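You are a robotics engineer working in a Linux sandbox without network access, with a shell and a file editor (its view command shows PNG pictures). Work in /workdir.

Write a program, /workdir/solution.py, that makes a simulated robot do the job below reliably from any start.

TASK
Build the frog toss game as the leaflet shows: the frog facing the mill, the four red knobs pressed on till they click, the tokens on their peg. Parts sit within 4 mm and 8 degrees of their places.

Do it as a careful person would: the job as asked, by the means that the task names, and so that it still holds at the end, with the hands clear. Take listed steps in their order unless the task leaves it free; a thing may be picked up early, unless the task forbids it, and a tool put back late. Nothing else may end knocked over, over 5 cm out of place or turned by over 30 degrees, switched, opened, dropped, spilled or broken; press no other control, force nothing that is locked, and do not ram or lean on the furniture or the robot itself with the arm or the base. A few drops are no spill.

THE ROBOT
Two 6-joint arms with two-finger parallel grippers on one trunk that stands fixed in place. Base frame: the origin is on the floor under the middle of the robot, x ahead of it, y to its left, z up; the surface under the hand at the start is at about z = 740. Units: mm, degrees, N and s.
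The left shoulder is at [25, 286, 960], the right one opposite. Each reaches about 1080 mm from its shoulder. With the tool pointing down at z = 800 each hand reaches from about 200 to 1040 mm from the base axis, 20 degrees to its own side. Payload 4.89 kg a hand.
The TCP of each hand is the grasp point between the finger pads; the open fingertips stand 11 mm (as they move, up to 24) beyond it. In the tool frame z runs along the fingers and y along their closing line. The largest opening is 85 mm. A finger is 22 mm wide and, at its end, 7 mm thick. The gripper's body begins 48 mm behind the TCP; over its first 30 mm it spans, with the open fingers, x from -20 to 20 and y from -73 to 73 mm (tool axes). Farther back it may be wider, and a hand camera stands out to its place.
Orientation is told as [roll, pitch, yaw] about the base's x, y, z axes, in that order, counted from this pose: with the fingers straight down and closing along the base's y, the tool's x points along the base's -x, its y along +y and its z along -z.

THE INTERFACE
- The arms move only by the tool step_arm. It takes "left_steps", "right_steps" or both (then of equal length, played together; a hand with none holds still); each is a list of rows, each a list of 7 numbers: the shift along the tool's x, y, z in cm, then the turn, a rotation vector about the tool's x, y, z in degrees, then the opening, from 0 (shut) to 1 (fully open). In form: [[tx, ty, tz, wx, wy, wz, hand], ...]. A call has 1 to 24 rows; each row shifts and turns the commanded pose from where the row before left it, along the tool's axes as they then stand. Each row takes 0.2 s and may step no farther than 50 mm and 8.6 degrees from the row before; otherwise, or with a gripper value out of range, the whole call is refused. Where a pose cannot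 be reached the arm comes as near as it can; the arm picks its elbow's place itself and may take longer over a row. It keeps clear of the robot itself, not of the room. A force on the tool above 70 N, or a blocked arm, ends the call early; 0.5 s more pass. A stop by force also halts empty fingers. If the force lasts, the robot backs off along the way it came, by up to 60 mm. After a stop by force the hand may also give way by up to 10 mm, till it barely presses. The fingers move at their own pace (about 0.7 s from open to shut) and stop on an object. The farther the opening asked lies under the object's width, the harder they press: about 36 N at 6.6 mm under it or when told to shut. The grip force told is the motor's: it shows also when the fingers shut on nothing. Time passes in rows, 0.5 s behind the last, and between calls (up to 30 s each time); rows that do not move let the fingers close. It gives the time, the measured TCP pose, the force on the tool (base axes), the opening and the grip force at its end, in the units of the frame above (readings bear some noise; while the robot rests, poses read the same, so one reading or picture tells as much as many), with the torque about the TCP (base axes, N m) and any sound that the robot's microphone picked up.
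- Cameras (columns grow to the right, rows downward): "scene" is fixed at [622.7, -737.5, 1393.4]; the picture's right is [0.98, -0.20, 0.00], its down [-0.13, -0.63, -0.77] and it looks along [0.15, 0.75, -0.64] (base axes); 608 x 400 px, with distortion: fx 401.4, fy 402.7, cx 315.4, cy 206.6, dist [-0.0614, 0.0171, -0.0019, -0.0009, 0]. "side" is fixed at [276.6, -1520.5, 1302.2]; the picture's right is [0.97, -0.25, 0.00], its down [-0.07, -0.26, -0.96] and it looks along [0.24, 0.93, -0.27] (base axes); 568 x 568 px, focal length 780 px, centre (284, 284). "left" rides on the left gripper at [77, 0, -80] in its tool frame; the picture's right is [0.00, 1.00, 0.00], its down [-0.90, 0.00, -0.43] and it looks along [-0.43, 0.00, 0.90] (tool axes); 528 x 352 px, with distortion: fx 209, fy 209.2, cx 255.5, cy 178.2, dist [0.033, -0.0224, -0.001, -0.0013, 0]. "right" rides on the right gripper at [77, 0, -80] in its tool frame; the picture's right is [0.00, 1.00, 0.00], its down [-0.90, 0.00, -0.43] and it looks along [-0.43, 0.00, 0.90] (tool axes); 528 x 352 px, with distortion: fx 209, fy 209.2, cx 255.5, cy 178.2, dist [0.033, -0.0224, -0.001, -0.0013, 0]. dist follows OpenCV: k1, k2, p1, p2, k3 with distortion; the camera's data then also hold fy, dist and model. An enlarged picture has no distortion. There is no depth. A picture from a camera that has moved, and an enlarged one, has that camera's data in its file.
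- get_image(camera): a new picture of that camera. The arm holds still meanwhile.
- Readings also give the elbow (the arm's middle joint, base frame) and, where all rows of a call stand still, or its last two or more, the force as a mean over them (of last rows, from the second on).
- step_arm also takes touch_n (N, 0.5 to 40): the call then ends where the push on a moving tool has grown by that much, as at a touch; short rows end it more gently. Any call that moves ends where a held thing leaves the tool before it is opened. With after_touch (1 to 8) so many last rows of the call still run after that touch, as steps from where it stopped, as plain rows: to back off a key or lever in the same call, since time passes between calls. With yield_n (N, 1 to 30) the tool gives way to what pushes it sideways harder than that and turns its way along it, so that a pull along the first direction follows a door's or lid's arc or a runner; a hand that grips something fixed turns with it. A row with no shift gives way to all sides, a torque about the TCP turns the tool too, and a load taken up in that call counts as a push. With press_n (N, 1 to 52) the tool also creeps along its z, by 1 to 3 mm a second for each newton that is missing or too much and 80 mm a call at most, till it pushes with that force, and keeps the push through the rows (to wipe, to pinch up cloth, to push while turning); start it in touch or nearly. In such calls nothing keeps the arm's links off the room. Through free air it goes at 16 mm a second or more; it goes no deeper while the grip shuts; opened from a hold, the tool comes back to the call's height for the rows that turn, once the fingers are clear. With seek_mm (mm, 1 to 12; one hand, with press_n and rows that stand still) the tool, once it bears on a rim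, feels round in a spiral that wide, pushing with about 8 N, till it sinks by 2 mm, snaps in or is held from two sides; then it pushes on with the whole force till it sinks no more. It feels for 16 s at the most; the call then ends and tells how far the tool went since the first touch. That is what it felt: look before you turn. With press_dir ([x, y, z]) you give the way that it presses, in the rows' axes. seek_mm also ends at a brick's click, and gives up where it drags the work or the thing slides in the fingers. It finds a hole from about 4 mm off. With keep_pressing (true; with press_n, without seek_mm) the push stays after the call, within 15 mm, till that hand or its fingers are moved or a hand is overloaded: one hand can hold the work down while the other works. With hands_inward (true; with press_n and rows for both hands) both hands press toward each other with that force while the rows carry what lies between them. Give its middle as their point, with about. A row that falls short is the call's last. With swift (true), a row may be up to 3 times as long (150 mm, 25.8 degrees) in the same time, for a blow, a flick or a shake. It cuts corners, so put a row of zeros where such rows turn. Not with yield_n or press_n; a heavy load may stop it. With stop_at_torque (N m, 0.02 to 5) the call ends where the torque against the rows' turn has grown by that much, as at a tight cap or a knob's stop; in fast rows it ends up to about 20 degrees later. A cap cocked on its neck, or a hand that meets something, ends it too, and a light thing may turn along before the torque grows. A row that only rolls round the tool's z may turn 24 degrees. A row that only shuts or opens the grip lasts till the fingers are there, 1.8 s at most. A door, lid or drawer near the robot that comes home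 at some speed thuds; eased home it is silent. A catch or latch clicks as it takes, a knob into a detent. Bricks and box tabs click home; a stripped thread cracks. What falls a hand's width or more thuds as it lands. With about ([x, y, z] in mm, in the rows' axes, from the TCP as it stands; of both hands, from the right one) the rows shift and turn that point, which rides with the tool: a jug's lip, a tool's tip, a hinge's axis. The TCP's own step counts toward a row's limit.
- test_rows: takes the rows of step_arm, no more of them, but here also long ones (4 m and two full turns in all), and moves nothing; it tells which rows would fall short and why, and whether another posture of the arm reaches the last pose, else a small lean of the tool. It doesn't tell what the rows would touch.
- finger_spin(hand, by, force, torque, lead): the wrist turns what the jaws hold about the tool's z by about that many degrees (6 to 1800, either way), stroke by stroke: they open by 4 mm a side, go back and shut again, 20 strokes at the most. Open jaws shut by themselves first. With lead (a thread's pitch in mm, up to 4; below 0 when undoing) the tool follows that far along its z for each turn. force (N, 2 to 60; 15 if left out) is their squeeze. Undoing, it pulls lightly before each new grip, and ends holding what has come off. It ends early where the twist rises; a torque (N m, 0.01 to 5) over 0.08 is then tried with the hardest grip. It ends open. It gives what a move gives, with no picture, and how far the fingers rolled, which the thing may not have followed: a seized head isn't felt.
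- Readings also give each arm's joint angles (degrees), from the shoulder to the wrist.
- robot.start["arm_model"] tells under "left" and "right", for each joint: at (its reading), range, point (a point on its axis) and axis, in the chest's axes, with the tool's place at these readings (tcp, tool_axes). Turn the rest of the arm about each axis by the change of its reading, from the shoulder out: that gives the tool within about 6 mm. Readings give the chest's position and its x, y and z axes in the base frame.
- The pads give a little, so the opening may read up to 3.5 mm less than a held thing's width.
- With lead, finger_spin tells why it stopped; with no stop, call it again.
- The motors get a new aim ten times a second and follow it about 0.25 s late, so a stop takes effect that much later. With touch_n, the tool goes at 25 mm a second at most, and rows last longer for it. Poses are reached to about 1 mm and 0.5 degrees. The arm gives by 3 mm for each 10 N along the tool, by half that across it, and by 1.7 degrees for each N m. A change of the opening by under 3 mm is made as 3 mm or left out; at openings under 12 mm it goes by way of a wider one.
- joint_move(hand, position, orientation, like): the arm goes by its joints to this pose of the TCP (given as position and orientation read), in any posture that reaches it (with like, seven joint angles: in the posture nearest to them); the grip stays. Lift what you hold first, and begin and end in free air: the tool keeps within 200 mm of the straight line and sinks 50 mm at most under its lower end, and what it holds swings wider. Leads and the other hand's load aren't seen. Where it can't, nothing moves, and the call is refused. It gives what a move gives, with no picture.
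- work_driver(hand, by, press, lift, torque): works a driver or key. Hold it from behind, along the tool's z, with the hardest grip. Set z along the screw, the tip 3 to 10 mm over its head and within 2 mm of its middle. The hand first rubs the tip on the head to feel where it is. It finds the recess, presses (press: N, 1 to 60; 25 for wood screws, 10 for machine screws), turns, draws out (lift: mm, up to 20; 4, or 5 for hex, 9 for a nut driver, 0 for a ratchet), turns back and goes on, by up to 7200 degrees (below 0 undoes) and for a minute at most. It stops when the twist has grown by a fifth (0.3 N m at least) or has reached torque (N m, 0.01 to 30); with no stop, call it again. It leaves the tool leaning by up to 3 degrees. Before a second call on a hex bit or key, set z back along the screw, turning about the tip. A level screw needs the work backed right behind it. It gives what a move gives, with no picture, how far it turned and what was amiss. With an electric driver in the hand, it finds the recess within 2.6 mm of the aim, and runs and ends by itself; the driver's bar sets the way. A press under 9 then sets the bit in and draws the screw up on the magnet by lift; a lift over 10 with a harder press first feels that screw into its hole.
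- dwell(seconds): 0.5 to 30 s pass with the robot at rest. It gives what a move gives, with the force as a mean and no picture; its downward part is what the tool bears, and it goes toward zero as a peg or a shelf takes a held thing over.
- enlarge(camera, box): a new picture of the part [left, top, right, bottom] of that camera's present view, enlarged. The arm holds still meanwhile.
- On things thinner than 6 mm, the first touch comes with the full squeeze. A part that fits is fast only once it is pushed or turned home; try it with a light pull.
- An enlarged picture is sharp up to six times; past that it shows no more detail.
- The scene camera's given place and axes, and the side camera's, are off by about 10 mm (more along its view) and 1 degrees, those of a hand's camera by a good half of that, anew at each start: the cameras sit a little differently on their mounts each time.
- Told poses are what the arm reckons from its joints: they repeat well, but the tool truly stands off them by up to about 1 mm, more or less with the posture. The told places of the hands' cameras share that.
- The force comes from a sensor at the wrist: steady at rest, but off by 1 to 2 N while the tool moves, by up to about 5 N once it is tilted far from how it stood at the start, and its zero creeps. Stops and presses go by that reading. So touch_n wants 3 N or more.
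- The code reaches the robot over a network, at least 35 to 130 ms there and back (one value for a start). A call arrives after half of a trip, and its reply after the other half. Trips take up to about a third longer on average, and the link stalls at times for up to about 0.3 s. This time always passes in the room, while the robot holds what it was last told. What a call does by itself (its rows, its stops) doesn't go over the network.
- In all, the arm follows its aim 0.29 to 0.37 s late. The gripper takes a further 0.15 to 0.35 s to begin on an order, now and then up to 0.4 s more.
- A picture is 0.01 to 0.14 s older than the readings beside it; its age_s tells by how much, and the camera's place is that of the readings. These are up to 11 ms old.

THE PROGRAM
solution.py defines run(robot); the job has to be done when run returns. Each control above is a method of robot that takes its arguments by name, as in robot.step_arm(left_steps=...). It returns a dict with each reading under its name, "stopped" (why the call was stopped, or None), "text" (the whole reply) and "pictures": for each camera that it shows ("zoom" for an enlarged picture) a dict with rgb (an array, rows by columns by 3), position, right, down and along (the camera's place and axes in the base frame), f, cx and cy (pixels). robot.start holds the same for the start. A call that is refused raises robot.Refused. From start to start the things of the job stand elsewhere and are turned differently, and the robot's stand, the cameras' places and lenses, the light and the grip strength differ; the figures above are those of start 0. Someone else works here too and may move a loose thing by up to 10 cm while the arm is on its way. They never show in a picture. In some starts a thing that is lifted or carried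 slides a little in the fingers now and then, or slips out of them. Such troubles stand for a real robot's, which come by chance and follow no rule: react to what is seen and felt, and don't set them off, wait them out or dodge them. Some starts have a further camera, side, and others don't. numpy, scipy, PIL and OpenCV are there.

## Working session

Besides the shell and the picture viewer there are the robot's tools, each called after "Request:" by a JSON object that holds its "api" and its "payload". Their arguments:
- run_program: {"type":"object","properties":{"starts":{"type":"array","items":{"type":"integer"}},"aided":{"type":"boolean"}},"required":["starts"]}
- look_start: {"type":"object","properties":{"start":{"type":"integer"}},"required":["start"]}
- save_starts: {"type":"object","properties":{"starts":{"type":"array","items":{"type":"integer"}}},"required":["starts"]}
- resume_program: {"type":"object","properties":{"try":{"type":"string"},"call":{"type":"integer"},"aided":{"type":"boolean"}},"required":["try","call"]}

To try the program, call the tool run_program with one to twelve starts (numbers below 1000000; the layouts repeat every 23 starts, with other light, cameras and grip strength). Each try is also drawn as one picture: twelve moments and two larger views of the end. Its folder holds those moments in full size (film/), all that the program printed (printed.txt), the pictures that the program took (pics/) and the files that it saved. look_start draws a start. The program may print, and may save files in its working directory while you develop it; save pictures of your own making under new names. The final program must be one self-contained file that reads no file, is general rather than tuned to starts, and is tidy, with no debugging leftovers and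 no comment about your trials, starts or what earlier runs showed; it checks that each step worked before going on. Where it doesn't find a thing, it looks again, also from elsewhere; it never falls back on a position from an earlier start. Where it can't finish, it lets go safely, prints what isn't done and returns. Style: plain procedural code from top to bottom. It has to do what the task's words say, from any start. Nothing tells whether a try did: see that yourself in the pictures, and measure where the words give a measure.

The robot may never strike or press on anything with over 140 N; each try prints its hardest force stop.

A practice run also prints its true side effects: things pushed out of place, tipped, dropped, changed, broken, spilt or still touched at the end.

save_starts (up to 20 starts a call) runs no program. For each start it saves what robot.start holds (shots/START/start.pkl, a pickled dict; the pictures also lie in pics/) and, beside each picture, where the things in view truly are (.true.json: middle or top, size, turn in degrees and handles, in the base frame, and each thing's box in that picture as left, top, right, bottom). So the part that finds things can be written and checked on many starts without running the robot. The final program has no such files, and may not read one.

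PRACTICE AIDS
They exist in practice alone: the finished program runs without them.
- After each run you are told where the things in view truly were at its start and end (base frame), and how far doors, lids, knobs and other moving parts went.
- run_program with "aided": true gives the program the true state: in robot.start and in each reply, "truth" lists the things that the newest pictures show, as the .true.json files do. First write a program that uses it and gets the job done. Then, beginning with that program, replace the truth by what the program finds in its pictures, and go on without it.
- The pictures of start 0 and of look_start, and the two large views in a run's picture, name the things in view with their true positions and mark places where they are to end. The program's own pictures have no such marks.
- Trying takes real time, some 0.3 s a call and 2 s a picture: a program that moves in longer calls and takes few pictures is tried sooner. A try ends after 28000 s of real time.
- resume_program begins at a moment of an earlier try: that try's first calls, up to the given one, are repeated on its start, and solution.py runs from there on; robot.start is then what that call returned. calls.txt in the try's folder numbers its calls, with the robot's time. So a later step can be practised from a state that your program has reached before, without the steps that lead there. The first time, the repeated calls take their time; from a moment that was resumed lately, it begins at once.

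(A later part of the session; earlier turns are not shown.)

```bash
cd /workdir; cat src/h_act.py
```

```text
# ---------------------------------------------------------------- moving

PARKED = {hand: pose((430, 560, 1080) * MIRROR[hand], np.diag([-1, 1, -1])) for hand in HANDS}


def lose(part, why):
    """Gives up what was known of a part's place; it will be looked for around there."""
    world.things.remove(part)
    world.doubts.append(middle_of(part))
    world.held = {hand: None if held is part else held for hand, held in world.held.items()}
    raise Trouble(f"the {part.kind} {why}")


def move(hand, path, **options):
    stopped = follow(hand, path, **options)
    carry_along()
    world.snaps += "snap" in str(world.now.get("heard"))
    for holder, part in world.held.items():
        if part and ("left the tool" in str(stopped) or finger_gap(holder) < 1.5):
            note("lost at", tool(holder)[:3, 3], stopped, finger_gap(holder), "since taken %.0f s" % (world.now["time_s"] - world.taken))
            lose(part, "has slipped out of the fingers")
    if fell_short() and norm(carry(tool(hand), 60 * np.eye(3)) - carry(path[-1], 60 * np.eye(3))).max() > 4:
        world.failed.append(path[-1])
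        note("short", remarks())
        raise Trouble(f"the {hand} arm cannot get there")
    return stopped


def go(hand, T, **options):
    return move(hand, sweep(hand, tool(hand), T), **options)


def lower(hand, T, step, force=4):
    """Goes straight to a pose, so many mm a row, till something is touched. Tells whether it was."""
    count = int(norm(T[:3, 3] - tool(hand)[:3, 3]) / step + 1)
    return bool(move(hand, pose(np.linspace(world.aim[hand][:3, 3], T[:3, 3], count + 1)[1:], T[:3, :3]), touch_n=force))


def rise(hand, height):
    """Goes up by so much, drawing in toward the shoulder if the arm needs that."""
    inward = unit((SHOULDER * MIRROR[hand] - tool(hand)[:3, 3]) * (1, 1, 0))
    goals = shifted(tool(hand), Z * height + np.outer((0, 8, 20), inward))
    go(hand, goals[(posture(hand, goals).spare > 0).argmax()])


def travel(hand, goal):
    path = route(hand, goal)
    crowded = path is None or arms_apart(hand, goal, finger_gap(hand)) < 35
    if crowded and not world.held[OTHER[hand]] and route(OTHER[hand], PARKED[OTHER[hand]]) is not None:
        park(OTHER[hand])
        path = route(hand, goal)
    path = meddle(hand, path)  # dev
    if path is None:
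        world.failed.append(goal)
        raise Trouble(f"the {hand} arm finds no clear way")
    stopped = move(hand, path)
    if stopped:
        world.doubts.append(tool(hand)[:3, 3])
        raise Trouble(f"the {hand} arm was stopped on its way: {stopped}")


def park(hand):
    if not world.held[hand] and norm(tool(hand)[:3, 3] - PARKED[hand][:3, 3]) > 10:
        travel(hand, PARKED[hand])


# ---------------------------------------------------------------- looking

def preview(hand, T):
    """What is known of the picture that a hand's camera would take from a tool pose."""
    balls = zip(arm_balls(hand, T, finger_gap(hand)), arm_balls(OTHER[hand], tool(OTHER[hand]), finger_gap(OTHER[hand])))
    return SimpleNamespace(eye=T @ world.mount[hand], f=LENS.f, centre=LENS.centre, rgb=np.empty(LENS.size[::-1]),
                           balls=[np.concatenate(part) for part in balls])


def look_at(hand, points, detail=2.6):
    """Pictures by a hand's camera that cover some points with about so many pixels to the mm."""
    view = preview(hand, tool(hand))
    pixels = project(view, points)
    low, high = (pixels.min(0) - 10).clip(0, LENS.size - 10), (pixels.max(0) + 10).clip(10, LENS.size)
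    zoom = np.clip(detail * norm(points.mean(0) - view.eye[:3, 3]) / LENS.f, 1, 5)
    tiles = np.ceil((high - low) / LENS.size * zoom - 0.1).astype(int).clip(1)
    size = (high - low) / tiles
    return [enlarge(hand, low + (tile + 0.5) * size, min((LENS.size / size).min(), 6)) for tile in grid(*map(range, tiles))]


def look_with_both(part, base):
    """Pictures by both cameras of a part and of what it goes onto."""
    near = np.vstack([dots_of(part), dots_of(part) - Z * 20])
    if part.model.radius > 70:
        return [picture for hand in HANDS for picture in look_at(hand, np.vstack([near, dots_of(base)]))]
    return [picture for hand in HANDS for picture in look_at(hand, near) + look_at(hand, dots_of(base), 1.2)]


def insight(thing, picture):
    """How firmly the edges that a picture can show pin a thing down: an information matrix for its shift and turn."""
    points, stretches = outline(thing, picture)
    back = picture.eye[:3, 3] - points
    across = np.cross(unit(back), stretches)
    slopes = unit(across) * (200 / (norm(back) + 100))[:, None]
    rows = np.c_[slopes, np.cross(points - middle_of(thing), slopes) / thing.model.radius]
    return rows.T * norm(across) @ rows / thing.model.radius


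def clear_stations(hand, tools):
    """Which tool poses a hand can take with room to spare."""
    clear = posture(hand, tools).spare > 5
    clear[clear] = arm_room(hand, tools[clear], finger_gap(hand), world.things, 30) > 22
    clear[clear] = arms_apart(hand, tools[clear], finger_gap(hand)) > 40
    return clear


def watch(hand, things, pictures=()):
    """Takes a hand's camera to where it adds the most to what some pictures show of things."""
    thing = things[0]
    choices = grid(np.arange(0, 360, 20), (20, 38, 54, 68), np.array([150, 210, 290, 380]) + thing.model.radius, (0, -90, 90, 180))
    tools = np.array([station(middle_of(thing), *choice) for choice in choices])
    effort, nearest = choices[:, 2] + abs(choices[:, 3]) / 4 - posture(hand, tools).spare.clip(0, 30), {}
    for k in sorted(np.flatnonzero(clear_stations(hand, tools)), key=effort.__getitem__):
        nearest.setdefault(tuple(choices[k, :2]), tools[k])
    known = [0.02 * np.eye(6) + sum(insight(thing, picture) for picture in pictures) for thing in things]

    def doubt(T):
        return sum(np.trace(inv(before + insight(thing, preview(hand, T)))) for thing, before in zip(things, known))

    for T in sorted(nearest.values(), key=doubt)[:8]:
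        if route(hand, T) is not None:
            return travel(hand, T)
    note("no place to watch from")


SURVEY = [(880, 100, 0, 45, 560), (680, 440, 80, 35, 430), (620, 230, 140, 20, 330), (890, 150, 0, 15, 380),
          (830, 150, -75, 35, 430), (670, 40, -135, 30, 480), (620, 330, 0, 20, 290), (560, 110, -15, 28, 330)]


def stations_around(hand, place):
    """Tool poses from which a hand's camera sees a place from different sides."""
    stations = []
    for azimuth in np.array([-150, -75, 0, 75]) * MIRROR[hand][1] + world.chance.uniform(-25, 25):
        tools = np.array([station(place, azimuth, *choice) for choice in grid((30, 18, 45), (300, 380), (0, -90, 90))])
        stations += list(tools[clear_stations(hand, tools)][:1])
    return stations


def survey(near=None):
    """Pictures from stations of the free hands: of what is near a place, or of the whole table, each time a little differently."""
    pictures = []
    for hand in [hand for hand in HANDS if not world.held[hand]]:
        park(OTHER[hand])
        side, choices = MIRROR[hand][1], SURVEY + world.chance.normal(0, (30, 40, 20, 3, 0), (len(SURVEY), 5)) * bool(world.things)
        stations = [station(np.array([x, side * y, TABLE]), side * azimuth, *rest) for x, y, azimuth, *rest in choices]
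        for goal in stations if near is None else stations_around(hand, np.array([*near[:2], TRAY])):
            if arm_room(hand, goal, 85, world.things, 30) > 22 and route(hand, goal) is not None:
                travel(hand, goal)
                pictures += [enlarge(hand, middle, 2.8) for middle in grid((100, 260, 420), (62, 165))]
    return pictures


# ---------------------------------------------------------------- taking and putting down

def widest_opening(hand, T, width):
    """The opening, at most 24 mm more than a part's width, that leaves the fingers the most room at a pose."""
    openings = np.minimum(width + np.array([4.5, 6, 8, 12, 15, 19, 24]), 85)
    gaps = [arm_room(hand, np.array([T, shifted(T, Z * 14)]), opening, world.things).min() for opening in openings]
    return openings[np.argmax(gaps + np.minimum(openings - width, 12) / 8)]


def headroom(part, T):
    """How far a tool has to rise from a pose to be clear of a part."""
    return max(dots_of(part)[:, 2].max() - T[2, 3], 0) + 45


def pinch(hand, grasp, width, back):
    """Comes in to a grasp, feeling its way, and shuts the fingers. If they hold nothing of the width, it opens and goes back."""
    lower(hand, grasp, 4, 5)
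    if norm(tool(hand)[:3, 3] - grasp[:3, 3]) < 2.5:
        set_fingers(hand, 0)
    note("shut gap %.1f of %.1f" % (finger_gap(hand), width), delta(grasp, tool(hand)), world.now[hand + "_wrist_force"])
    if -4 < finger_gap(hand) - width < 1.5 and world.opening[hand] == 0:
        return True
    world.failed.append(grasp)
    set_fingers(hand, widest_opening(hand, grasp, max(width, finger_gap(hand))))
    go(hand, back)
    return False


def hover(hand, part, grasp):
    """Looks at a part from over a grasp and, if need be, from elsewhere. Gives the grasp for where the part is seen."""
    before, pictures = part.T, []
    over = shifted(grasp, Z * headroom(part, grasp))
    for last in (False, True):
        travel(hand, over)
        pictures += look_at(hand, dots_of(part))
        starts = [shifted(turned_about(before, Z * yaw, middle_of(part)), (x, y, 0))
                  for x, y, yaw in [(0, 0, 0), *grid((-3, 3), (-3, 3), (-8, 8))]]
        found = best_fit([part], [RESTING], pictures, starts, (3, 2), 0.7)[0]
        note("hover", part.kind, hand, "found %.2f" % found, delta(before, part.T, part), "open", world.opening[hand])
        show(pictures, [part], "hover")
        if found > 0.58 or last and found > 0.45:
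            return part.T @ inv(before) @ grasp
        part.T = before
        if not last:
            watch(hand, [part], pictures)
            pictures += look_at(hand, dots_of(part))
    world.mistakes.append(middle_of(part))
    lose(part, "is not where it was")


def take(plan):
    """Looks at a part from close by, grips it and lifts it."""
    hand, part, grasp = plan.hand, plan.part, plan.source @ plan.grip
    park(OTHER[hand])
    world.opening[hand] = widest_opening(hand, grasp, plan.width)
    grasp = hover(hand, part, grasp)
    go(hand, shifted(grasp, Z * (headroom(part, grasp) - 20)))
    if not pinch(hand, grasp, plan.width, shifted(grasp, Z * headroom(part, grasp))):
        world.mistakes += [middle_of(part)] * 2 * int(part.merit < 1)
        lose(part, "could not be gripped")
    part.grip, part.width = shifted(inv(plan.grip), (inv(tool(hand)) @ grasp)[:3, 3] * (1, 0, 1)), plan.width
    world.held[hand], part.tries = part, 0
    world.taken = world.now["time_s"]  # dev
    rise(hand, 45)


def let_go(hand):
    part = world.held[hand]
    set_fingers(hand, widest_opening(hand, tool(hand), part.width))
    world.held[hand] = None
    rise(hand, headroom(part, tool(hand)))


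def put_down(hand, T):
    """Sets the held part down at a pose."""
    part = world.held[hand]
    travel(hand, shifted(T, Z * 25) @ inv(part.grip))
    lower(hand, shifted(T, -Z * 3) @ inv(part.grip), 1.5)
    note("put down", delta(T, part.T))
    part.T = T
    let_go(hand)


def put_away(hand):
    """Sets the held part down wherever its grip allows: so that it rests, or failing that just as it hangs."""
    part = world.held[hand]
    T = easiest(hand, *stopovers(part))
    if T is None:
        hanging = spun(180, Y) @ part.grip @ pose(part.model.middle)
        hanging = pose(axes=hanging[:3, :3]) @ pose(-part.model.middle)
        T = easiest(hand, lying_clear(part, shifted(hanging, np.outer(np.array([0, 8]) - carry(hanging, part.model.corners)[:, 2].min(), Z))))
    if T is None:
        raise Trouble(f"there is no place to put the {part.kind} down")
    put_down(hand, T)


def see_in_hand(hand, pictures, *others):
    """Fits the held part, which may have slid or swung between the fingers, and other things that stand. Tells what is found."""
    part, T = world.held[hand], tool(hand)
    between_pads = point(T, Z * (fingertip(part.width) - 8))
    starts = [shifted(turned_about(part.T, T[:3, 1] * pitch, between_pads), -Z * slide)
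              for pitch, slide in grid((0, -5, 5, -11, 11, -20, 20), (0, 3.5))]
    spreads = [(T[:3, :3], (1.5, 0.4, 1.5, 0.7, 4, 0.7))] + [STANDING] * len(others)
    things, before = [part, *others], [part.T] + [other.T for other in others]
    found = best_fit(things, spreads, pictures, starts, (2.5, 1.5) if part.kind in SMALL else (6, 3, 1.5), 0.72)
    note("look", found.round(2), *[delta(T0, t.T, t, T if t is part else None) for t, T0 in zip(things, before)])
    show(pictures, things, "over")
    for thing, T0, share in zip(things, before, found):
        if share < 0.35:
            thing.T = T0
    part.grip = inv(T) @ part.T
    carry_along()
    return found


def hand_over(plan):
    """Passes the held part to the other hand."""
    giver, taker, part, back = plan.hand, OTHER[plan.hand], plan.part, pose(-Z * 60)
    travel(giver, plan.target @ inv(part.grip))
    world.opening[taker] = plan.second_width + 16
    travel(taker, part.T @ plan.second @ back)
    if see_in_hand(giver, [picture for hand in HANDS for picture in look_at(hand, dots_of(part), 2)])[0] < 0.35:
        raise Trouble(f"the {part.kind} is not seen in the fingers")
    grasp = part.T @ plan.second
    go(taker, grasp @ pose(-Z * 30))
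    if not pinch(taker, grasp, plan.second_width, grasp @ back):
        raise Trouble(f"the {part.kind} could not be taken over")
    opened = part.width + 16
    part.grip, part.width = shifted(inv(plan.second), (inv(tool(taker)) @ grasp)[:3, 3] * (1, 0, 1)), plan.second_width
    world.held = {giver: None, taker: part}
    set_fingers(giver, opened)
    go(giver, tool(giver) @ back)
    park(giver)


# ---------------------------------------------------------------- setting a part in its place

DEPTHS = {"long divider": 42, "short divider": 42, "deck": 23, "knob": 11, "frog": 12, "back board": 11, "post": 11, "mill": 9,
          "bridge": 11, "token": 30}
PLAY = dict.fromkeys(DEPTHS, 2.5) | {"knob": 5.5, "token": 8}


def measure(hand, base):
    """Looks how the held part sits in the fingers and where its base stands."""
    part = world.held[hand]
    found = see_in_hand(hand, look_with_both(part, base), base)
    if found[1] < 0.35:
        world.doubts.append(middle_of(base))
    if found.min() < 0.35:
        raise Trouble(f"the {(part, base)[found.argmin()].kind} is not seen where it should be")


def foot_offset(part, T):
    """How far the foot of a part lies from where it would at another pose: sideways at the most, and upward at the most."""
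    foot = part.model.corners[part.model.corners[:, 2] < part.model.low[2] + 2.1]
    foot = np.array([-37 * X, 37 * X]) if part.kind == "mill" else np.zeros((1, 3)) if part.kind in ("knob", "token") else foot
    offsets = carry(part.T, foot) - carry(T, foot)
    return norm(offsets[:, :2]).max(), offsets[:, 2].max()


def sits(part, T):
    """Whether a part is in the place of a pose. A knob stands a little high till it is pressed."""
    aside, above = foot_offset(part, T)
    leaning = 0 if part.kind == "mill" else angle(part.T[:3, 2], T[:3, 2])
    return aside < 2.5 and -3 < above < (5 if part.kind == "knob" else 2.5) and leaning < 7


def line_up(hand, T):
    """Brings the held part to a pose. The arm's steps are coarse, so it comes up to it anew till it is close."""
    part = world.held[hand]
    goal = T @ inv(part.grip)
    go(hand, goal)
    for count in range(8):
        if norm((part.T - T)[:2, 3]) < 0.2 + 0.03 * count:
            break
        move(hand, [shifted(goal, (2, 2, 2)), goal])


def set_in(hand, seat):
    """Lowers the held part into its place, with the other hand's camera looking on."""
    part = world.held[hand]
    base, depth = base_of(part.kind), DEPTHS[part.kind]
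    if part.kind == "token":
        depth -= 7 * len(placed("token"))

    def above(height):
        return shifted(base.T @ seat, Z * height)

    def tool_above(height):
        return above(height) @ inv(part.grip)

    travel(hand, tool_above(depth + 14))
    views = []
    for attempt in range(6):
        if attempt % 2 == 0:
            watch(OTHER[hand], [part, base], [preview(hand, tool(hand)), *views])
            views.append(preview(OTHER[hand], tool(OTHER[hand])))
            measure(hand, base)
        for _ in range(3):
            heights = np.array([tool_above(depth + 5), tool_above(PLAY[part.kind] - 1)])
            if posture(hand, heights).spare.min() < -1 or arm_room(hand, heights, part.width, obstacles(part)).min() < -1:
                raise Trouble(f"the {part.kind} sits askew in the fingers")
            go(hand, tool_above(depth + 5))
            before = inv(base.T) @ part.T
            measure(hand, base)
            if foot_offset(part, base.T @ before)[0] < 0.6:
                break
        line_up(hand, above(depth + 2))
        touched = lower(hand, tool_above(depth - 5), 1)
        note("entry", attempt, touched, delta(above(depth), part.T), world.now[hand + "_wrist_force"])
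        if not touched and part.model.radius > 70:
            measure(hand, base)
            touched = foot_offset(part, above(depth - 5))[1] > 2.5
        if touched and attempt and part.kind not in DIVIDERS:
            move(hand, [tool(hand)], press_n=10, seek_mm=2, press_dir=(-tool(hand)[2, :3]).tolist())
            note("seek", delta(above(depth), part.T), remarks()[:150])
            touched = part.T[2, 3] > above(depth - 3)[2, 3]
        if not touched:
            lower(hand, shifted(world.aim[hand], Z * (above(-1)[2, 3] - part.T[2, 3])), 1.5, 6)
            measure(hand, base)
            note("foot", np.round(foot_offset(part, above(0)), 1), world.now[hand + "_wrist_force"])
            if foot_offset(part, above(0))[1] < PLAY[part.kind]:
                return let_go(hand)
        rise(hand, max(depth + 6 + above(0)[2, 3] - part.T[2, 3], 6))
    world.failed.append(tool_above(0))
    raise Trouble(f"the {part.kind} does not go in")


def see_seated(part, seat):
    """Looks at a part in its place, and gives the pose that it should have there. The mill may have spun on its axle."""
    base = base_of(part.kind)
    part.T = base.T @ seat
    starts = part.T @ spun(np.array([0, -15, 15, -30, 30, 45] if part.kind == "mill" else [0]), X)
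    pictures = look_with_both(part, base)
    found = best_fit([part, base], [(np.eye(3), (1, 1, 3, 3, 3, 3)), STANDING], pictures, starts, (3,), 0.7)[0]
    note("SET", part.kind, "%.2f" % found, delta(base.T @ seat, part.T, part, base.T), np.round(foot_offset(part, base.T @ seat), 1))
    show(pictures, [part, base], "set")
    if found < 0.35 or not sits(part, base.T @ seat):
        lose(part, "does not sit in its place")
    return base.T @ seat


def confirm(part, seat):
    """Counts a part that was let go as set if it is seen in its place. A knob still has to click, the mill to stand square."""
    T = see_seated(part, seat)
    part.placed, part.seat = True, seat
    part.finished = part.kind != "knob" and (part.kind != "mill" or angle(part.T[:3, 2], T[:3, 2]) < 5)
    carry_along()


def feel_top(part, top, axes):
    """Brings shut fingertips down on a point of a part, by the hand and with those of some tool axes that suit best."""
    tools, choices = pose(top, axes) @ pose(-Z * fingertip(0)), []
    for hand in HANDS:
        spare = np.minimum(posture(hand, shifted(tools, Z * 50)).spare, 10 * arm_room(hand, tools, 0, obstacles(part)))
        efforts = angle(tools[:, :3, 2], -Z) + norm(turn_of(tools[:, :3, :3] @ tool(hand)[:3, :3].T)) / 30 - spare.clip(None, 30)
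        choices.append((efforts.min() + norm(tool(hand)[:3, 3] - top) / 50, hand, tools[efforts.argmin()]))
    _, hand, goal = min(choices, key=lambda choice: choice[0])
    world.opening[hand] = 0
    travel(hand, shifted(goal, Z * 40))
    go(hand, shifted(goal, Z * 12))
    lower(hand, shifted(goal, -Z * 3), 1.5)
    note("touch", part.kind, hand, delta(goal, tool(hand)), world.now[hand + "_wrist_force"])
    return hand


def stand_back(hand, part):
    """Opens the fingers over a part, so that both cameras can see it."""
    set_fingers(hand, 50)
    watch(OTHER[hand], [part], [preview(hand, tool(hand))])


def press(knob):
    """Presses a knob on till it clicks, or is seen to be right down."""
    top, snaps = point(knob.T, Z * 25), world.snaps
    leanings = turn([np.cross(unit((top - SHOULDER * MIRROR[hand]) * (1, 1, 0)), Z) * lean for hand in HANDS for lean in (0, 10, 20)])
    hand = feel_top(knob, top, (leanings[:, None] @ (ANY_TURN @ spun(180, Y))[:, :3, :3]).reshape(-1, 3, 3))
    for force in (20, 35, 52):
        move(hand, [tool(hand)] * 4, press_n=force, press_dir=(-tool(hand)[2, :3]).tolist())
        if world.snaps > snaps:
            break
    note("pressed", force, world.snaps - snaps)
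    rise(hand, 70)
    knob.finished = world.snaps > snaps
    if not knob.finished:
        stand_back(hand, knob)
        knob.finished = foot_offset(knob, see_seated(knob, knob.seat))[1] < 0.9
        carry_along()


def square(mill):
    """Turns the seated mill as the leaflet shows it, by setting the fingertips between its two upper paddles."""
    mill.tries += 1
    hand = feel_top(mill, point(mill.T, Z * 12.5), (mill.T @ spun(np.array([-90, 90])) @ spun(180, Y))[:, :3, :3])
    rise(hand, 50)
    stand_back(hand, mill)
    confirm(mill, mill.seat)
    mill.finished |= mill.tries > 3
```

```bash
cd /workdir; cat src/i_task.py; cat dev/s6.py; cat dev/off.py; cat dev/harness.py dev/sol_main.py dev/sol_drops.py dev/final.py
```

```text
# ---------------------------------------------------------------- the job

def attempt(step, *details):
    """Tries a step, and tells whether it went without trouble."""
    try:
        step(*details)
    except (Trouble, world.robot.Refused, ValueError, IndexError, cv2.error) as trouble:
        print(f"Setback: {trouble}.")
        note("TROUBLE", trouble)
        return False
    return True


def holders():
    return [hand for hand in HANDS if world.held[hand]]


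def back_off():
    """Lifts each hand that is close to something, and takes the free ones out of the way."""
    for hand in HANDS:
        if path_room(hand, tool(hand)[None])[0] < 10:
            attempt(rise, hand, 50)
    for hand in HANDS:
        attempt(park, hand)


def get_bearings():
    """Looks over the table, checks the cameras on what they show, and finds the things."""
    pictures = survey()
    calibrate(pictures)
    take_stock(pictures)


def adopt(kind):
    """Counts parts as set that are seen to sit in their places already."""
    for part in sorted(loose(kind), key=lambda part: middle_of(part)[2]):
        T = min(seat_poses(kind), key=lambda T: norm(carry(T, part.model.dots) - dots_of(part)).sum())
        if sits(part, T) and part not in world.held.values():
            part.placed, part.seat, part.finished = True, inv(base_of(kind).T) @ T, kind not in ("knob", "mill")
            note("adopted", kind)


def look_around(kind):
    """Looks anew wherever something is in doubt, and all over the table if no part of a kind is left to be set."""
    while world.doubts:
        take_stock(survey(world.doubts.pop()))
    adopt(kind)
    for _ in range(3):
        if missing(kind) and not loose(kind):
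            take_stock(survey())
            adopt(kind)


def carry_out(plan):
    part = plan.part
    note("PLAN", part.kind, plan.hand, plan.way, "" if plan.way == "seat" else "to %s t%.0f" % (plan.target[:3, 3].round(), angle(plan.target[:3, 2], Z)), "cost %.1f width %.0f tilts %.0f %.0f" % (plan.cost, plan.width, angle((plan.source @ plan.grip)[:3, 2], -Z), angle((plan.target @ plan.grip)[:3, 2], -Z)), middle_of(part).round())
    take(plan)
    if plan.way == "aside":
        put_down(plan.hand, plan.target)
    elif plan.way == "across":
        hand_over(plan)


def deliver(hand):
    """Brings the held part to the seat that suits its grip best. If none does, or it has failed twice, puts it down."""
    part, snaps = world.held[hand], world.snaps
    play = Z * (PLAY[part.kind] - 1.5)
    part.tries += 1
    T = easiest(hand, shifted(seat_poses(part.kind), play)) if part.tries < 3 else None
    if T is None:
        return put_away(hand)
    seat = inv(base_of(part.kind).T) @ shifted(T, -play)
    set_in(hand, seat)
    confirm(part, seat)
    part.finished |= part.kind == "knob" and world.snaps > snaps


def advance(kind):
    """Does one step toward setting all parts of a kind."""
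    checkpoint(kind)
    unfinished = [part for part in placed(kind) if not part.finished]
    if holders():
        hand = holders()[0]
        deliver(hand) if world.held[hand].kind == kind else put_away(hand)
    elif unfinished:
        press(unfinished[0]) if kind == "knob" else square(unfinished[0])
    else:
        plan = plan_step(kind)
        if plan is None:
            world.mistakes.append(middle_of(loose(kind)[0]))
            lose(loose(kind)[0], "lies where no hand can take it")
        carry_out(plan)


def set_all(kind):
    for _ in range(14 + 6 * COUNTS[kind]):
        attempt(look_around, kind)
        if not (loose(kind) or any(not part.finished for part in placed(kind))):
            break
        if not attempt(advance, kind):
            back_off()


def make_room():
    """Moves parts aside that the growing game would shut in."""
    if RESUME: return  # dev
    for part in hemmed_in():
        plan = plan_aside(part)
        if plan:
            carry_out(plan)


def inspect():
    take_stock(survey(middle_of(all_of("cabinet")[0])))


def build():
    """Builds the game in the leaflet's order, looks it over, and makes good what is amiss."""
    for _ in range(3):
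        if any(map(missing, COUNTS)):
            attempt(get_bearings)
    if not all_of("cabinet"):
        return
    world.table = table_outline()
    if not attempt(make_room):
        back_off()
    for _ in range(2):
        for kind in SEATS:
            if ready(kind):
                set_all(kind)
        attempt(inspect)
        if all(map(done, SEATS)):
            break


def let_go_safely(hand):
    """Empties a hand: onto a free spot or, failing that, onto whatever is under it."""
    if not attempt(put_away, hand) and world.held[hand]:
        lower(hand, shifted(tool(hand), Z * (TABLE - dots_of(world.held[hand])[:, 2].min())), 3)
        let_go(hand)


def run(robot):
    vars(world).update(robot=robot, now=robot.start, things=[], doubts=[], failed=[], mistakes=[], snaps=0,
                       chance=np.random.default_rng(0), held=dict.fromkeys(HANDS),
                       opening=dict.fromkeys(HANDS, 85.0), mount=dict.fromkeys(HANDS, CAMERA))
    world.aim = {hand: tool(hand) for hand in HANDS}
    view = robot.start["pictures"]["left"]
    vars(LENS).update(f=view["f"], centre=np.array([view["cx"], view["cy"]]), size=np.array(view["rgb"].shape[1::-1]))
    begin(robot)  # dev
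    build()
    for hand in holders():
        attempt(let_go_safely, hand)
    back_off()
    undone = [kind for kind in SEATS if not done(kind)]
    print("Not done: " + ", ".join(undone) if undone else "The game is built.")
    finish()  # dev
"""colour on and around the parts in hover pictures"""
exec(open('/workdir/dev/off.py').read())
import re
for d in sorted(glob.glob('/workdir/runs/'+sys.argv[1])):
    L=open(d+'/log.txt').read()
    for m in re.finditer(r'hover (.*?) (left|right) found (\S+).*\n\s*\(v(\d+):.*\n(.*)',L):
        if m[1] in DIVIDERS: continue
        pics,(t,),_=look(d+'/',int(m[4]))
        print(d[-11:],'v'+m[4],m[1].replace(' ','_'),m[3],'fill %.2f spill %.2f'%(filling(t,pics),spill(t,pics)),'|',' '.join(m[5].split()[1:6]),flush=True)
"""offline helper: restore a checkpoint without a robot"""
import sys,glob;sys.path.insert(0,'/workdir/dev')
from common import *
import build;exec(build.source());exec(open('/workdir/dev/harness.py').read())
def setpose(h,T,gap=None):
    world.now[h+'_position']=T[:3,3].copy();world.now[h+'_orientation']=Rotation.from_matrix(T[:3,:3]*(-1,1,-1)).as_euler('xyz',degrees=True)
    if gap is not None: world.now[h+'_finger_gap']=gap
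    world.aim[h]=T
def ck(f):
    R=SimpleNamespace(start={'time_s':0.,'left_finger_gap':85.,'right_finger_gap':85.},Refused=Exception)
    restore(R,f)
    for h in HANDS: setpose(h,world.aim[h],world.opening[h])
def look(run,n):
    P,W,idx,label=pickle.load(open(glob.glob('/workdir/runs/%sv%03d.pkl'%(run if run[-1]=='/' else run+'*/',n))[0],'rb'))
    world.things=[]
    for d in W:
        t=new_thing(d['kind'],d['T']);vars(t).update(d);world.things.append(t)
    pics=[]
    for d in P:
        p=SimpleNamespace(**d);p.rgb=np.ascontiguousarray(cv2.imdecode(p.rgb,1)[...,::-1]);p.rgb=p.rgb if hasattr(p,'blurred') else cv2.GaussianBlur(p.rgb,(0,0),.7);p.masks={};pics.append(p)
    return pics,[world.things[i] for i in idx],label
def plan_picture(pics,height=TABLE+8,sc=3):
    acc=np.median([np.where((m:=np.max([plan_view(p,np.ones(p.rgb.shape[:2],np.uint8),height) for p in g],0))[...,None]>0,np.max([plan_view(p,p.rgb,height) for p in g],0),np.nan) for g in stations_of(pics)][:1],0)
    return acc
def crops(pics,at,n=6,size=200,things=()):
    out=[]
    for p in best_pictures(pics,np.array(at,float),n):
        im=overlay(globals(),p,list(things),1.);u=project(p,np.array(at,float)).astype(int)+size
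        out.append(np.pad(im,((size,size),(size,size),(0,0)))[u[1]-size//2:u[1]+size//2,u[0]-size//2:u[0]+size//2])
    return out
# dev helpers, executed in the program's namespace
import pickle,os,time,resource,sys
np.set_printoptions(suppress=True,precision=2,linewidth=200)
def delta(A,B,thing=None,frame=None):
    c=thing.model.middle if thing else np.zeros(3);R=np.eye(3) if frame is None else frame[:3,:3]
    return '[%5.2f %5.2f %5.2f |%5.2f %5.2f %5.2f]'%(*((point(B,c)-point(A,c))@R),*(turn_of(B[:3,:3]@A[:3,:3].T)@R))
SHOWN=[0]
def show(pictures,things,label):
    SHOWN[0]+=1
    P=[{'blurred':True}|{k:(cv2.imencode('.jpg',v[...,::-1],[cv2.IMWRITE_JPEG_QUALITY,96,cv2.IMWRITE_JPEG_SAMPLING_FACTOR,cv2.IMWRITE_JPEG_SAMPLING_FACTOR_444])[1] if k=='rgb' else v) for k,v in vars(p).items() if k not in('soft','masks')} for p in pictures]
    W=list(world.things)+[t for t in things if not any(t is u for u in world.things)]
    pickle.dump((P,[{k:v for k,v in vars(t).items() if k not in('model','name')} for t in W],[[i for i,u in enumerate(W) if u is t][0] for t in things],label),open('v%03d.pkl'%SHOWN[0],'wb'))
    log('         (v%d: %d)'%(SHOWN[0],len(P)))
class Counted:
    def __init__(s,robot,n=0): s.r=robot;s.n=n;s.start=robot.start;s.Refused=robot.Refused
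    def __getattr__(s,k):
        def f(**a):
            s.n+=1;r=getattr(s.r,k)(**a)
            for l in r['text'].split('\n'):
                if 'sound' in l.lower() or 'heard' in l.lower(): log('   SOUND',s.n,l)
            return r
        return f
def checkpoint(label=''):
    T=[{k:v for k,v in vars(t).items() if k not in('model','name')} for t in world.things]
    held={h:[i for i,t in enumerate(world.things) if t is p] for h,p in world.held.items()}
    rest={k:v for k,v in vars(world).items() if k not in('robot','now','things','held','log','logs','notes','pictures')}
    pickle.dump((T,held,rest,world.robot.n),open('ck%d.pkl'%world.robot.n,'wb'));log('--- call',world.robot.n,'cpu %.0f mem %.0f'%(time.process_time(),resource.getrusage(0).ru_maxrss/1e3))
def restore(robot,f):
    T,held,rest,n=pickle.load(open('/workdir/runs/'+f,'rb'));vars(world).update(rest);world.things=[]
    for d in T:
        t=new_thing(d['kind'],d['T']);vars(t).update(d);world.things.append(t)
    world.held={h:world.things[i[0]] if i else None for h,i in held.items()};world.robot=Counted(robot,n);world.now=robot.start;pass
    for k,v in dict(mistakes=[],snaps=0).items(): vars(world).setdefault(k,v)
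    for t in world.things:
        if hasattr(t,'clicked'): t.finished=t.placed and (t.kind!='knob' or t.clicked)
    if not hasattr(world,'aim'): world.aim={h:tool(h) for h in HANDS}
def remarks():
    return ' / '.join(l for l in world.now['text'].split('\n') if not l.startswith(('left_','right_','chest','time_s','left joints','right joints')))

def note(*words):
    log("%5.0f"%world.now["time_s"],*words)
    if words[0]=='TROUBLE' and not isinstance(words[1],Trouble):
        import traceback;log(traceback.format_exc())
    if words[0]=='TROUBLE': TROUBLES.append('%.0f %s'%(world.now["time_s"],str(words[1])[:70]))
TROUBLES=[];LOG=[None];RESUME=None
def log(*words):
    print(*words,file=LOG[0] or sys.stdout,flush=True)
def finish():
    print('calls',world.robot.n,'cpu %.0f mem %.0f'%(time.process_time(),resource.getrusage(0).ru_maxrss/1e3),len(TROUBLES),'troubles:','; '.join(TROUBLES[:8]))
def meddle(hand,path): return path
def begin(robot):
    world.robot=Counted(robot);LOG[0]=open('log.txt','w')
    if RESUME: restore(robot,RESUME)
import sys; sys.path.insert(0,'/workdir/dev')
import build as B_; exec(compile(B_.source(),'program','exec')); exec(open('/workdir/dev/harness.py').read())
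RESUME=None
import sys; sys.path.insert(0,'/workdir/dev')
import build as B_; exec(compile(B_.source(),'program','exec')); exec(open('/workdir/dev/harness.py').read())
exec(open('/workdir/dev/drops.py').read())
DROPS={'long divider':1,'short divider':1,'deck':1,'knob':2,'frog':1,'back board':1,'post':1,'mill':1,'bridge':1,'token':2}
"""writes the self-contained program"""
import sys,ast;sys.path.insert(0,'/workdir/dev');import build
out=[l for l in build.source().split('\n') if not (l.strip().startswith(('note(','show(','checkpoint(')) or l.rstrip().endswith('# dev'))]
s='\n'.join(out).replace('except (Trouble, world.robot.Refused) as trouble:','except (Trouble, world.robot.Refused):')
ast.parse(s);open(sys.argv[1] if len(sys.argv)>1 else '/workdir/solution.py','w').write(s);print(len(out),'lines')
```

```bash
cd /workdir; ls runs | tail -40 | tr '\n' ' '; echo; for d in runs/02[0-8]*; do echo $d $(ls $d/v*.pkl 2>/dev/null | wc -l) $(test -f $d/log.txt && echo log); done; df -h /workdir | tail -1; cat /tmp/a.txt /tmp/b.txt | cut -c1-260
```

```text
014_start27 015_start27 016_start27 017_start27 018_start27 019_start27 020_start27 021_start58 021_start59 021_start60 021_start61 021_start62 021_start63 021_start64 021_start65 021_start66 021_start67 021_start68 021_start69 022_start70 022_start71 022_start72 022_start73 023_start1 023_start10 023_start2 023_start5 023_start6 023_start7 023_start8 023_start9 024_start74 024_start75 025_start74 026_start74 027_start74 028_start76 028_start77 028_start78 028_start79 
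runs/020_start27 34
runs/021_start58 0
runs/021_start59 0
runs/021_start60 75
runs/021_start61 1
runs/021_start62 0
runs/021_start63 82
runs/021_start64 94
runs/021_start65 92
runs/021_start66 91
runs/021_start67 98
runs/021_start68 105
runs/021_start69 97
runs/022_start70 97 log
runs/022_start71 122 log
runs/022_start72 124 log
runs/022_start73 112 log
runs/023_start1 8 log
runs/023_start10 7 log
runs/023_start2 7 log
runs/023_start5 7 log
runs/023_start6 7 log
runs/023_start7 7 log
runs/023_start8 7 log
runs/023_start9 7 log
runs/024_start74 0
runs/024_start75 0
runs/025_start74 0
runs/026_start74 0
runs/027_start74 0
runs/028_start76 51 log
runs/028_start77 23 log
runs/028_start78 177 log
runs/028_start79 229 log
/dev/vda        252G   11G   71G  14% /
23 L0 deck yaw 99 total 41 knob:aside14
23 L0 deck yaw -81 total 42 knob:aside14
24 L1 deck yaw 93 total 55 knob:aside14
24 L1 deck yaw -87 total 55 knob:aside14
25 L2 deck yaw -173 total 55 room:knob post:aside12 bridge:across7 bridge:aside7
26 L3 deck yaw -94 total 45 knob:seat10
26 L3 deck yaw 86 total 45 knob:seat10
27 L4 deck yaw -161 total 41
28 L5 deck yaw -167 total 51 knob:aside14
29 L6 deck yaw -107 total 42
29 L6 deck yaw 73 total 42
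30 L7 deck yaw -91 total 50
30 L7 deck yaw 89 total 51
31 L8 deck yaw -169 total 54 knob:aside14 frog:aside18 frog:aside8 bridge:across8
32 L9 deck yaw -90 total 50 room:post knob:seat8 frog:aside15 frog:aside9 back board:seat8
32 L9 deck yaw 90 total 56 room:post knob:seat8 frog:aside10 back board:across8
33 L10 deck yaw 92 total 40
33 L10 deck yaw -88 total 40
34 L11 deck yaw -90 total 51 room:post knob:aside14 knob:aside14 knob:seat8 knob:aside16 frog:aside24 frog:aside13
34 L11 deck yaw 90 total 50 knob:aside14 knob:aside14 knob:seat8 knob:aside16 frog:aside24 frog:aside13
36 L13 deck yaw 175 total 45 knob:aside14 frog:aside22 frog:aside13 post:aside29 post:aside18 post:seat8
37 L14 deck yaw -118 total 49 knob:aside15
38 L15 deck yaw 98 total 36 knob:aside8 post:aside35 post:aside23 post:aside11
38 L15 deck yaw -82 total 46 post:aside30 post:aside18 post:seat8
39 L16 deck yaw 159 total 54 knob:seat8 bridge:aside10
40 L17 deck yaw 178 total 45 frog:aside8 post:aside12 bridge:across7
42 L19 deck yaw 165 total 51 knob:aside15
44 L21 deck yaw 159 total 44 room:post
45 L22 deck yaw 177 total 50 knob:aside15 knob:aside16 frog:aside7 post:aside12 bridge:across6
48 L2 deck yaw -173 total 55 room:knob post:aside12 bridge:across7 bridge:aside7
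57 L11 deck yaw -90 total 52 room:frog room:post knob:aside14 knob:seat8 knob:aside14 knob:aside15 knob:seat8 frog:aside13
57 L11 deck yaw 90 total 54 room:frog knob:aside14 knob:seat8 knob:aside14 knob:aside15 knob:seat8 frog:aside13
64 L18 deck yaw 165 total 43 knob:aside14
66 L20 deck yaw 171 total 47 knob:aside14 bridge:aside8
```

```bash
cd /workdir; export OMP_NUM_THREADS=1; (python dev/s6.py '022_*' > /tmp/c1.txt 2>&1 &  python dev/s6.py '028_*' > /tmp/c2.txt 2>&1; wait); cat /tmp/c1.txt /tmp/c2.txt | wc -l;  cat /tmp/c1.txt /tmp/c2.txt | awk '{print $6-$8, $0}' | sort -n | head -50 | cut -c1-140
```

```text
12
0                 ~~~~^^^^^^^^^^^^^^^^^
0                 ~~~~^^^^^^^^^^^^^^^^^
0     pics,(t,),_=look(d+'/',int(m[4]))
0     pics,(t,),_=look(d+'/',int(m[4]))
0   File "/workdir/dev/s6.py", line 8, in <module>
0   File "/workdir/dev/s6.py", line 8, in <module>
0   File "<string>", line 14, in look
0   File "<string>", line 14, in look
0 IndexError: list index out of range
0 IndexError: list index out of range
0 Traceback (most recent call last):
0 Traceback (most recent call last):
```

```bash
cd /workdir; export OMP_NUM_THREADS=1; sed -i "s|look(d+'/',|look(d.split('/')[-1]+'/',|" dev/s6.py; (python dev/s6.py '022_*' > /tmp/c1.txt 2>&1 &  python dev/s6.py '028_*' > /tmp/c2.txt 2>&1; wait); cat /tmp/c1.txt /tmp/c2.txt | wc -l;  cat /tmp/c1.txt /tmp/c2.txt | awk '{print $6-$8, $0}' | sort -n | head -60 | cut -c1-140
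```

```text
226
-0.25 028_start78 v73 knob 0.59 fill 0.01 spill 0.26 | shut gap 0.0 of 25.0
-0.04 022_start73 v20 deck 0.81 fill 0.02 spill 0.06 | shut gap 43.9 of 44.0
-0.01 028_start76 v45 deck 0.19 fill 0.00 spill 0.01 | hover deck left found 0.19
0 022_start72 v38 knob 0.29 fill 0.00 spill 0.00 | hover knob right found 0.26
0 022_start72 v51 frog 0.31 fill 0.00 spill 0.00 | hover frog left found 0.33
0 028_start78 v103 back_board 0.19 fill 0.00 spill 0.00 | hover back board left found
0 028_start78 v82 knob 0.41 fill 0.00 spill 0.00 | hover knob right found 0.60
0 028_start78 v99 back_board 0.26 fill 0.00 spill 0.00 | hover back board right found
0.01 022_start71 v65 post 0.93 fill 0.01 spill 0.00 | shut gap 16.1 of 16.0
0.02 028_start78 v120 post 0.85 fill 0.02 spill 0.00 | shut gap 16.0 of 16.0
0.02 028_start78 v165 knob 0.47 fill 0.29 spill 0.27 | hover knob right found 0.44
0.05 028_start79 v84 frog 0.42 fill 0.42 spill 0.37 | hover frog left found 0.42
0.06 022_start71 v71 post 0.93 fill 0.06 spill 0.00 | shut gap 12.1 of 12.0
0.06 028_start79 v64 frog 0.43 fill 0.40 spill 0.34 | hover frog left found 0.42
0.08 022_start70 v55 post 0.90 fill 0.08 spill 0.00 | shut gap 16.1 of 16.0
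0.09 022_start72 v82 post 0.93 fill 0.09 spill 0.00 | shut gap 15.9 of 16.0
0.09 028_start79 v68 frog 0.41 fill 0.42 spill 0.33 | hover frog left found 0.41
0.1 022_start70 v60 post 0.92 fill 0.10 spill 0.00 | shut gap 16.1 of 16.0
0.1 028_start79 v190 frog 0.38 fill 0.38 spill 0.28 | hover frog left found 0.37
0.11 022_start72 v87 post 0.92 fill 0.11 spill 0.00 | shut gap 12.0 of 12.0
0.11 022_start73 v77 post 0.92 fill 0.11 spill 0.00 | shut gap 16.1 of 16.0
0.11 028_start78 v168 knob 0.57 fill 0.48 spill 0.37 | hover knob right found 0.59
0.11 028_start78 v65 knob 0.48 fill 0.45 spill 0.34 | hover knob right found 0.43
0.11 028_start79 v198 frog 0.39 fill 0.41 spill 0.30 | hover frog left found 0.35
0.12 022_start72 v88 post 0.92 fill 0.12 spill 0.00 | shut gap 12.0 of 12.0
0.12 028_start78 v79 knob 0.67 fill 0.17 spill 0.05 | shut gap 0.0 of 18.6
0.12 028_start79 v72 frog 0.39 fill 0.42 spill 0.30 | hover frog left found 0.40
0.13 022_start71 v70 post 0.92 fill 0.13 spill 0.00 | shut gap 16.1 of 16.0
0.13 022_start72 v71 post 0.92 fill 0.13 spill 0.00 | shut gap 12.0 of 12.0
0.13 028_start79 v116 post 0.86 fill 0.13 spill 0.00 | shut gap 12.1 of 12.0
0.13 028_start79 v118 post 0.91 fill 0.13 spill 0.00 | shut gap 16.1 of 16.0
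0.13 028_start79 v123 post 0.88 fill 0.13 spill 0.00 | shut gap 16.1 of 16.0
0.13 028_start79 v174 frog 0.38 fill 0.41 spill 0.28 | hover frog left found 0.35
0.13 028_start79 v80 frog 0.45 fill 0.43 spill 0.30 | hover frog left found 0.41
0.13 028_start79 v92 frog 0.45 fill 0.42 spill 0.29 | hover frog left found 0.43
0.16 028_start78 v115 post 0.92 fill 0.16 spill 0.00 | shut gap 12.0 of 12.0
0.16 028_start79 v76 frog 0.43 fill 0.48 spill 0.32 | hover frog left found 0.38
0.17 028_start79 v170 frog 0.39 fill 0.39 spill 0.22 | hover frog left found 0.38
0.17 028_start79 v88 frog 0.44 fill 0.43 spill 0.26 | hover frog left found 0.38
0.18 028_start79 v202 frog 0.40 fill 0.39 spill 0.21 | hover frog left found 0.39
0.19 022_start73 v63 post 0.94 fill 0.19 spill 0.00 | shut gap 12.0 of 12.0
0.19 028_start79 v182 frog 0.39 fill 0.41 spill 0.22 | hover frog left found 0.39
0.19 028_start79 v186 frog 0.39 fill 0.31 spill 0.12 | hover frog left found 0.36
0.19 028_start79 v194 frog 0.41 fill 0.36 spill 0.17 | hover frog left found 0.31
0.2 022_start72 v79 post 0.48 fill 0.20 spill 0.00 | hover post right found 0.41
0.2 028_start78 v70 knob 0.51 fill 0.56 spill 0.36 | hover knob right found 0.56
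0.2 028_start78 v76 knob 0.44 fill 0.58 spill 0.38 | hover knob right found 0.50
0.21 028_start79 v206 frog 0.41 fill 0.44 spill 0.23 | hover frog left found 0.38
0.23 028_start79 v178 frog 0.36 fill 0.38 spill 0.15 | hover frog left found 0.31
0.24 028_start78 v37 knob 0.49 fill 0.39 spill 0.15 | hover knob right found 0.50
0.26 028_start78 v62 knob 0.55 fill 0.35 spill 0.09 | hover knob right found 0.51
0.27 028_start78 v2 post 0.86 fill 0.27 spill 0.00 | shut gap 12.0 of 12.0
0.29 028_start78 v52 knob 0.38 fill 0.35 spill 0.06 | hover knob left found 0.42
0.4 028_start78 v159 token 0.94 fill 0.40 spill 0.00 | shut gap 32.1 of 32.0
0.43 028_start78 v22 deck 0.82 fill 0.43 spill 0.00 | shut gap 44.0 of 44.0
0.46 022_start71 v15 deck 0.84 fill 0.46 spill 0.00 | shut gap 44.0 of 44.0
0.49 028_start76 v18 deck 0.82 fill 0.55 spill 0.06 | shut gap 44.0 of 44.0
0.49 028_start78 v34 knob 0.51 fill 0.89 spill 0.40 | hover knob left found 0.54
0.49 028_start78 v50 knob 0.67 fill 0.90 spill 0.41 | shut gap 36.0 of 25.0
0.51 028_start78 v158 token 0.74 fill 0.51 spill 0.00 | shut gap 31.2 of 32.0
```

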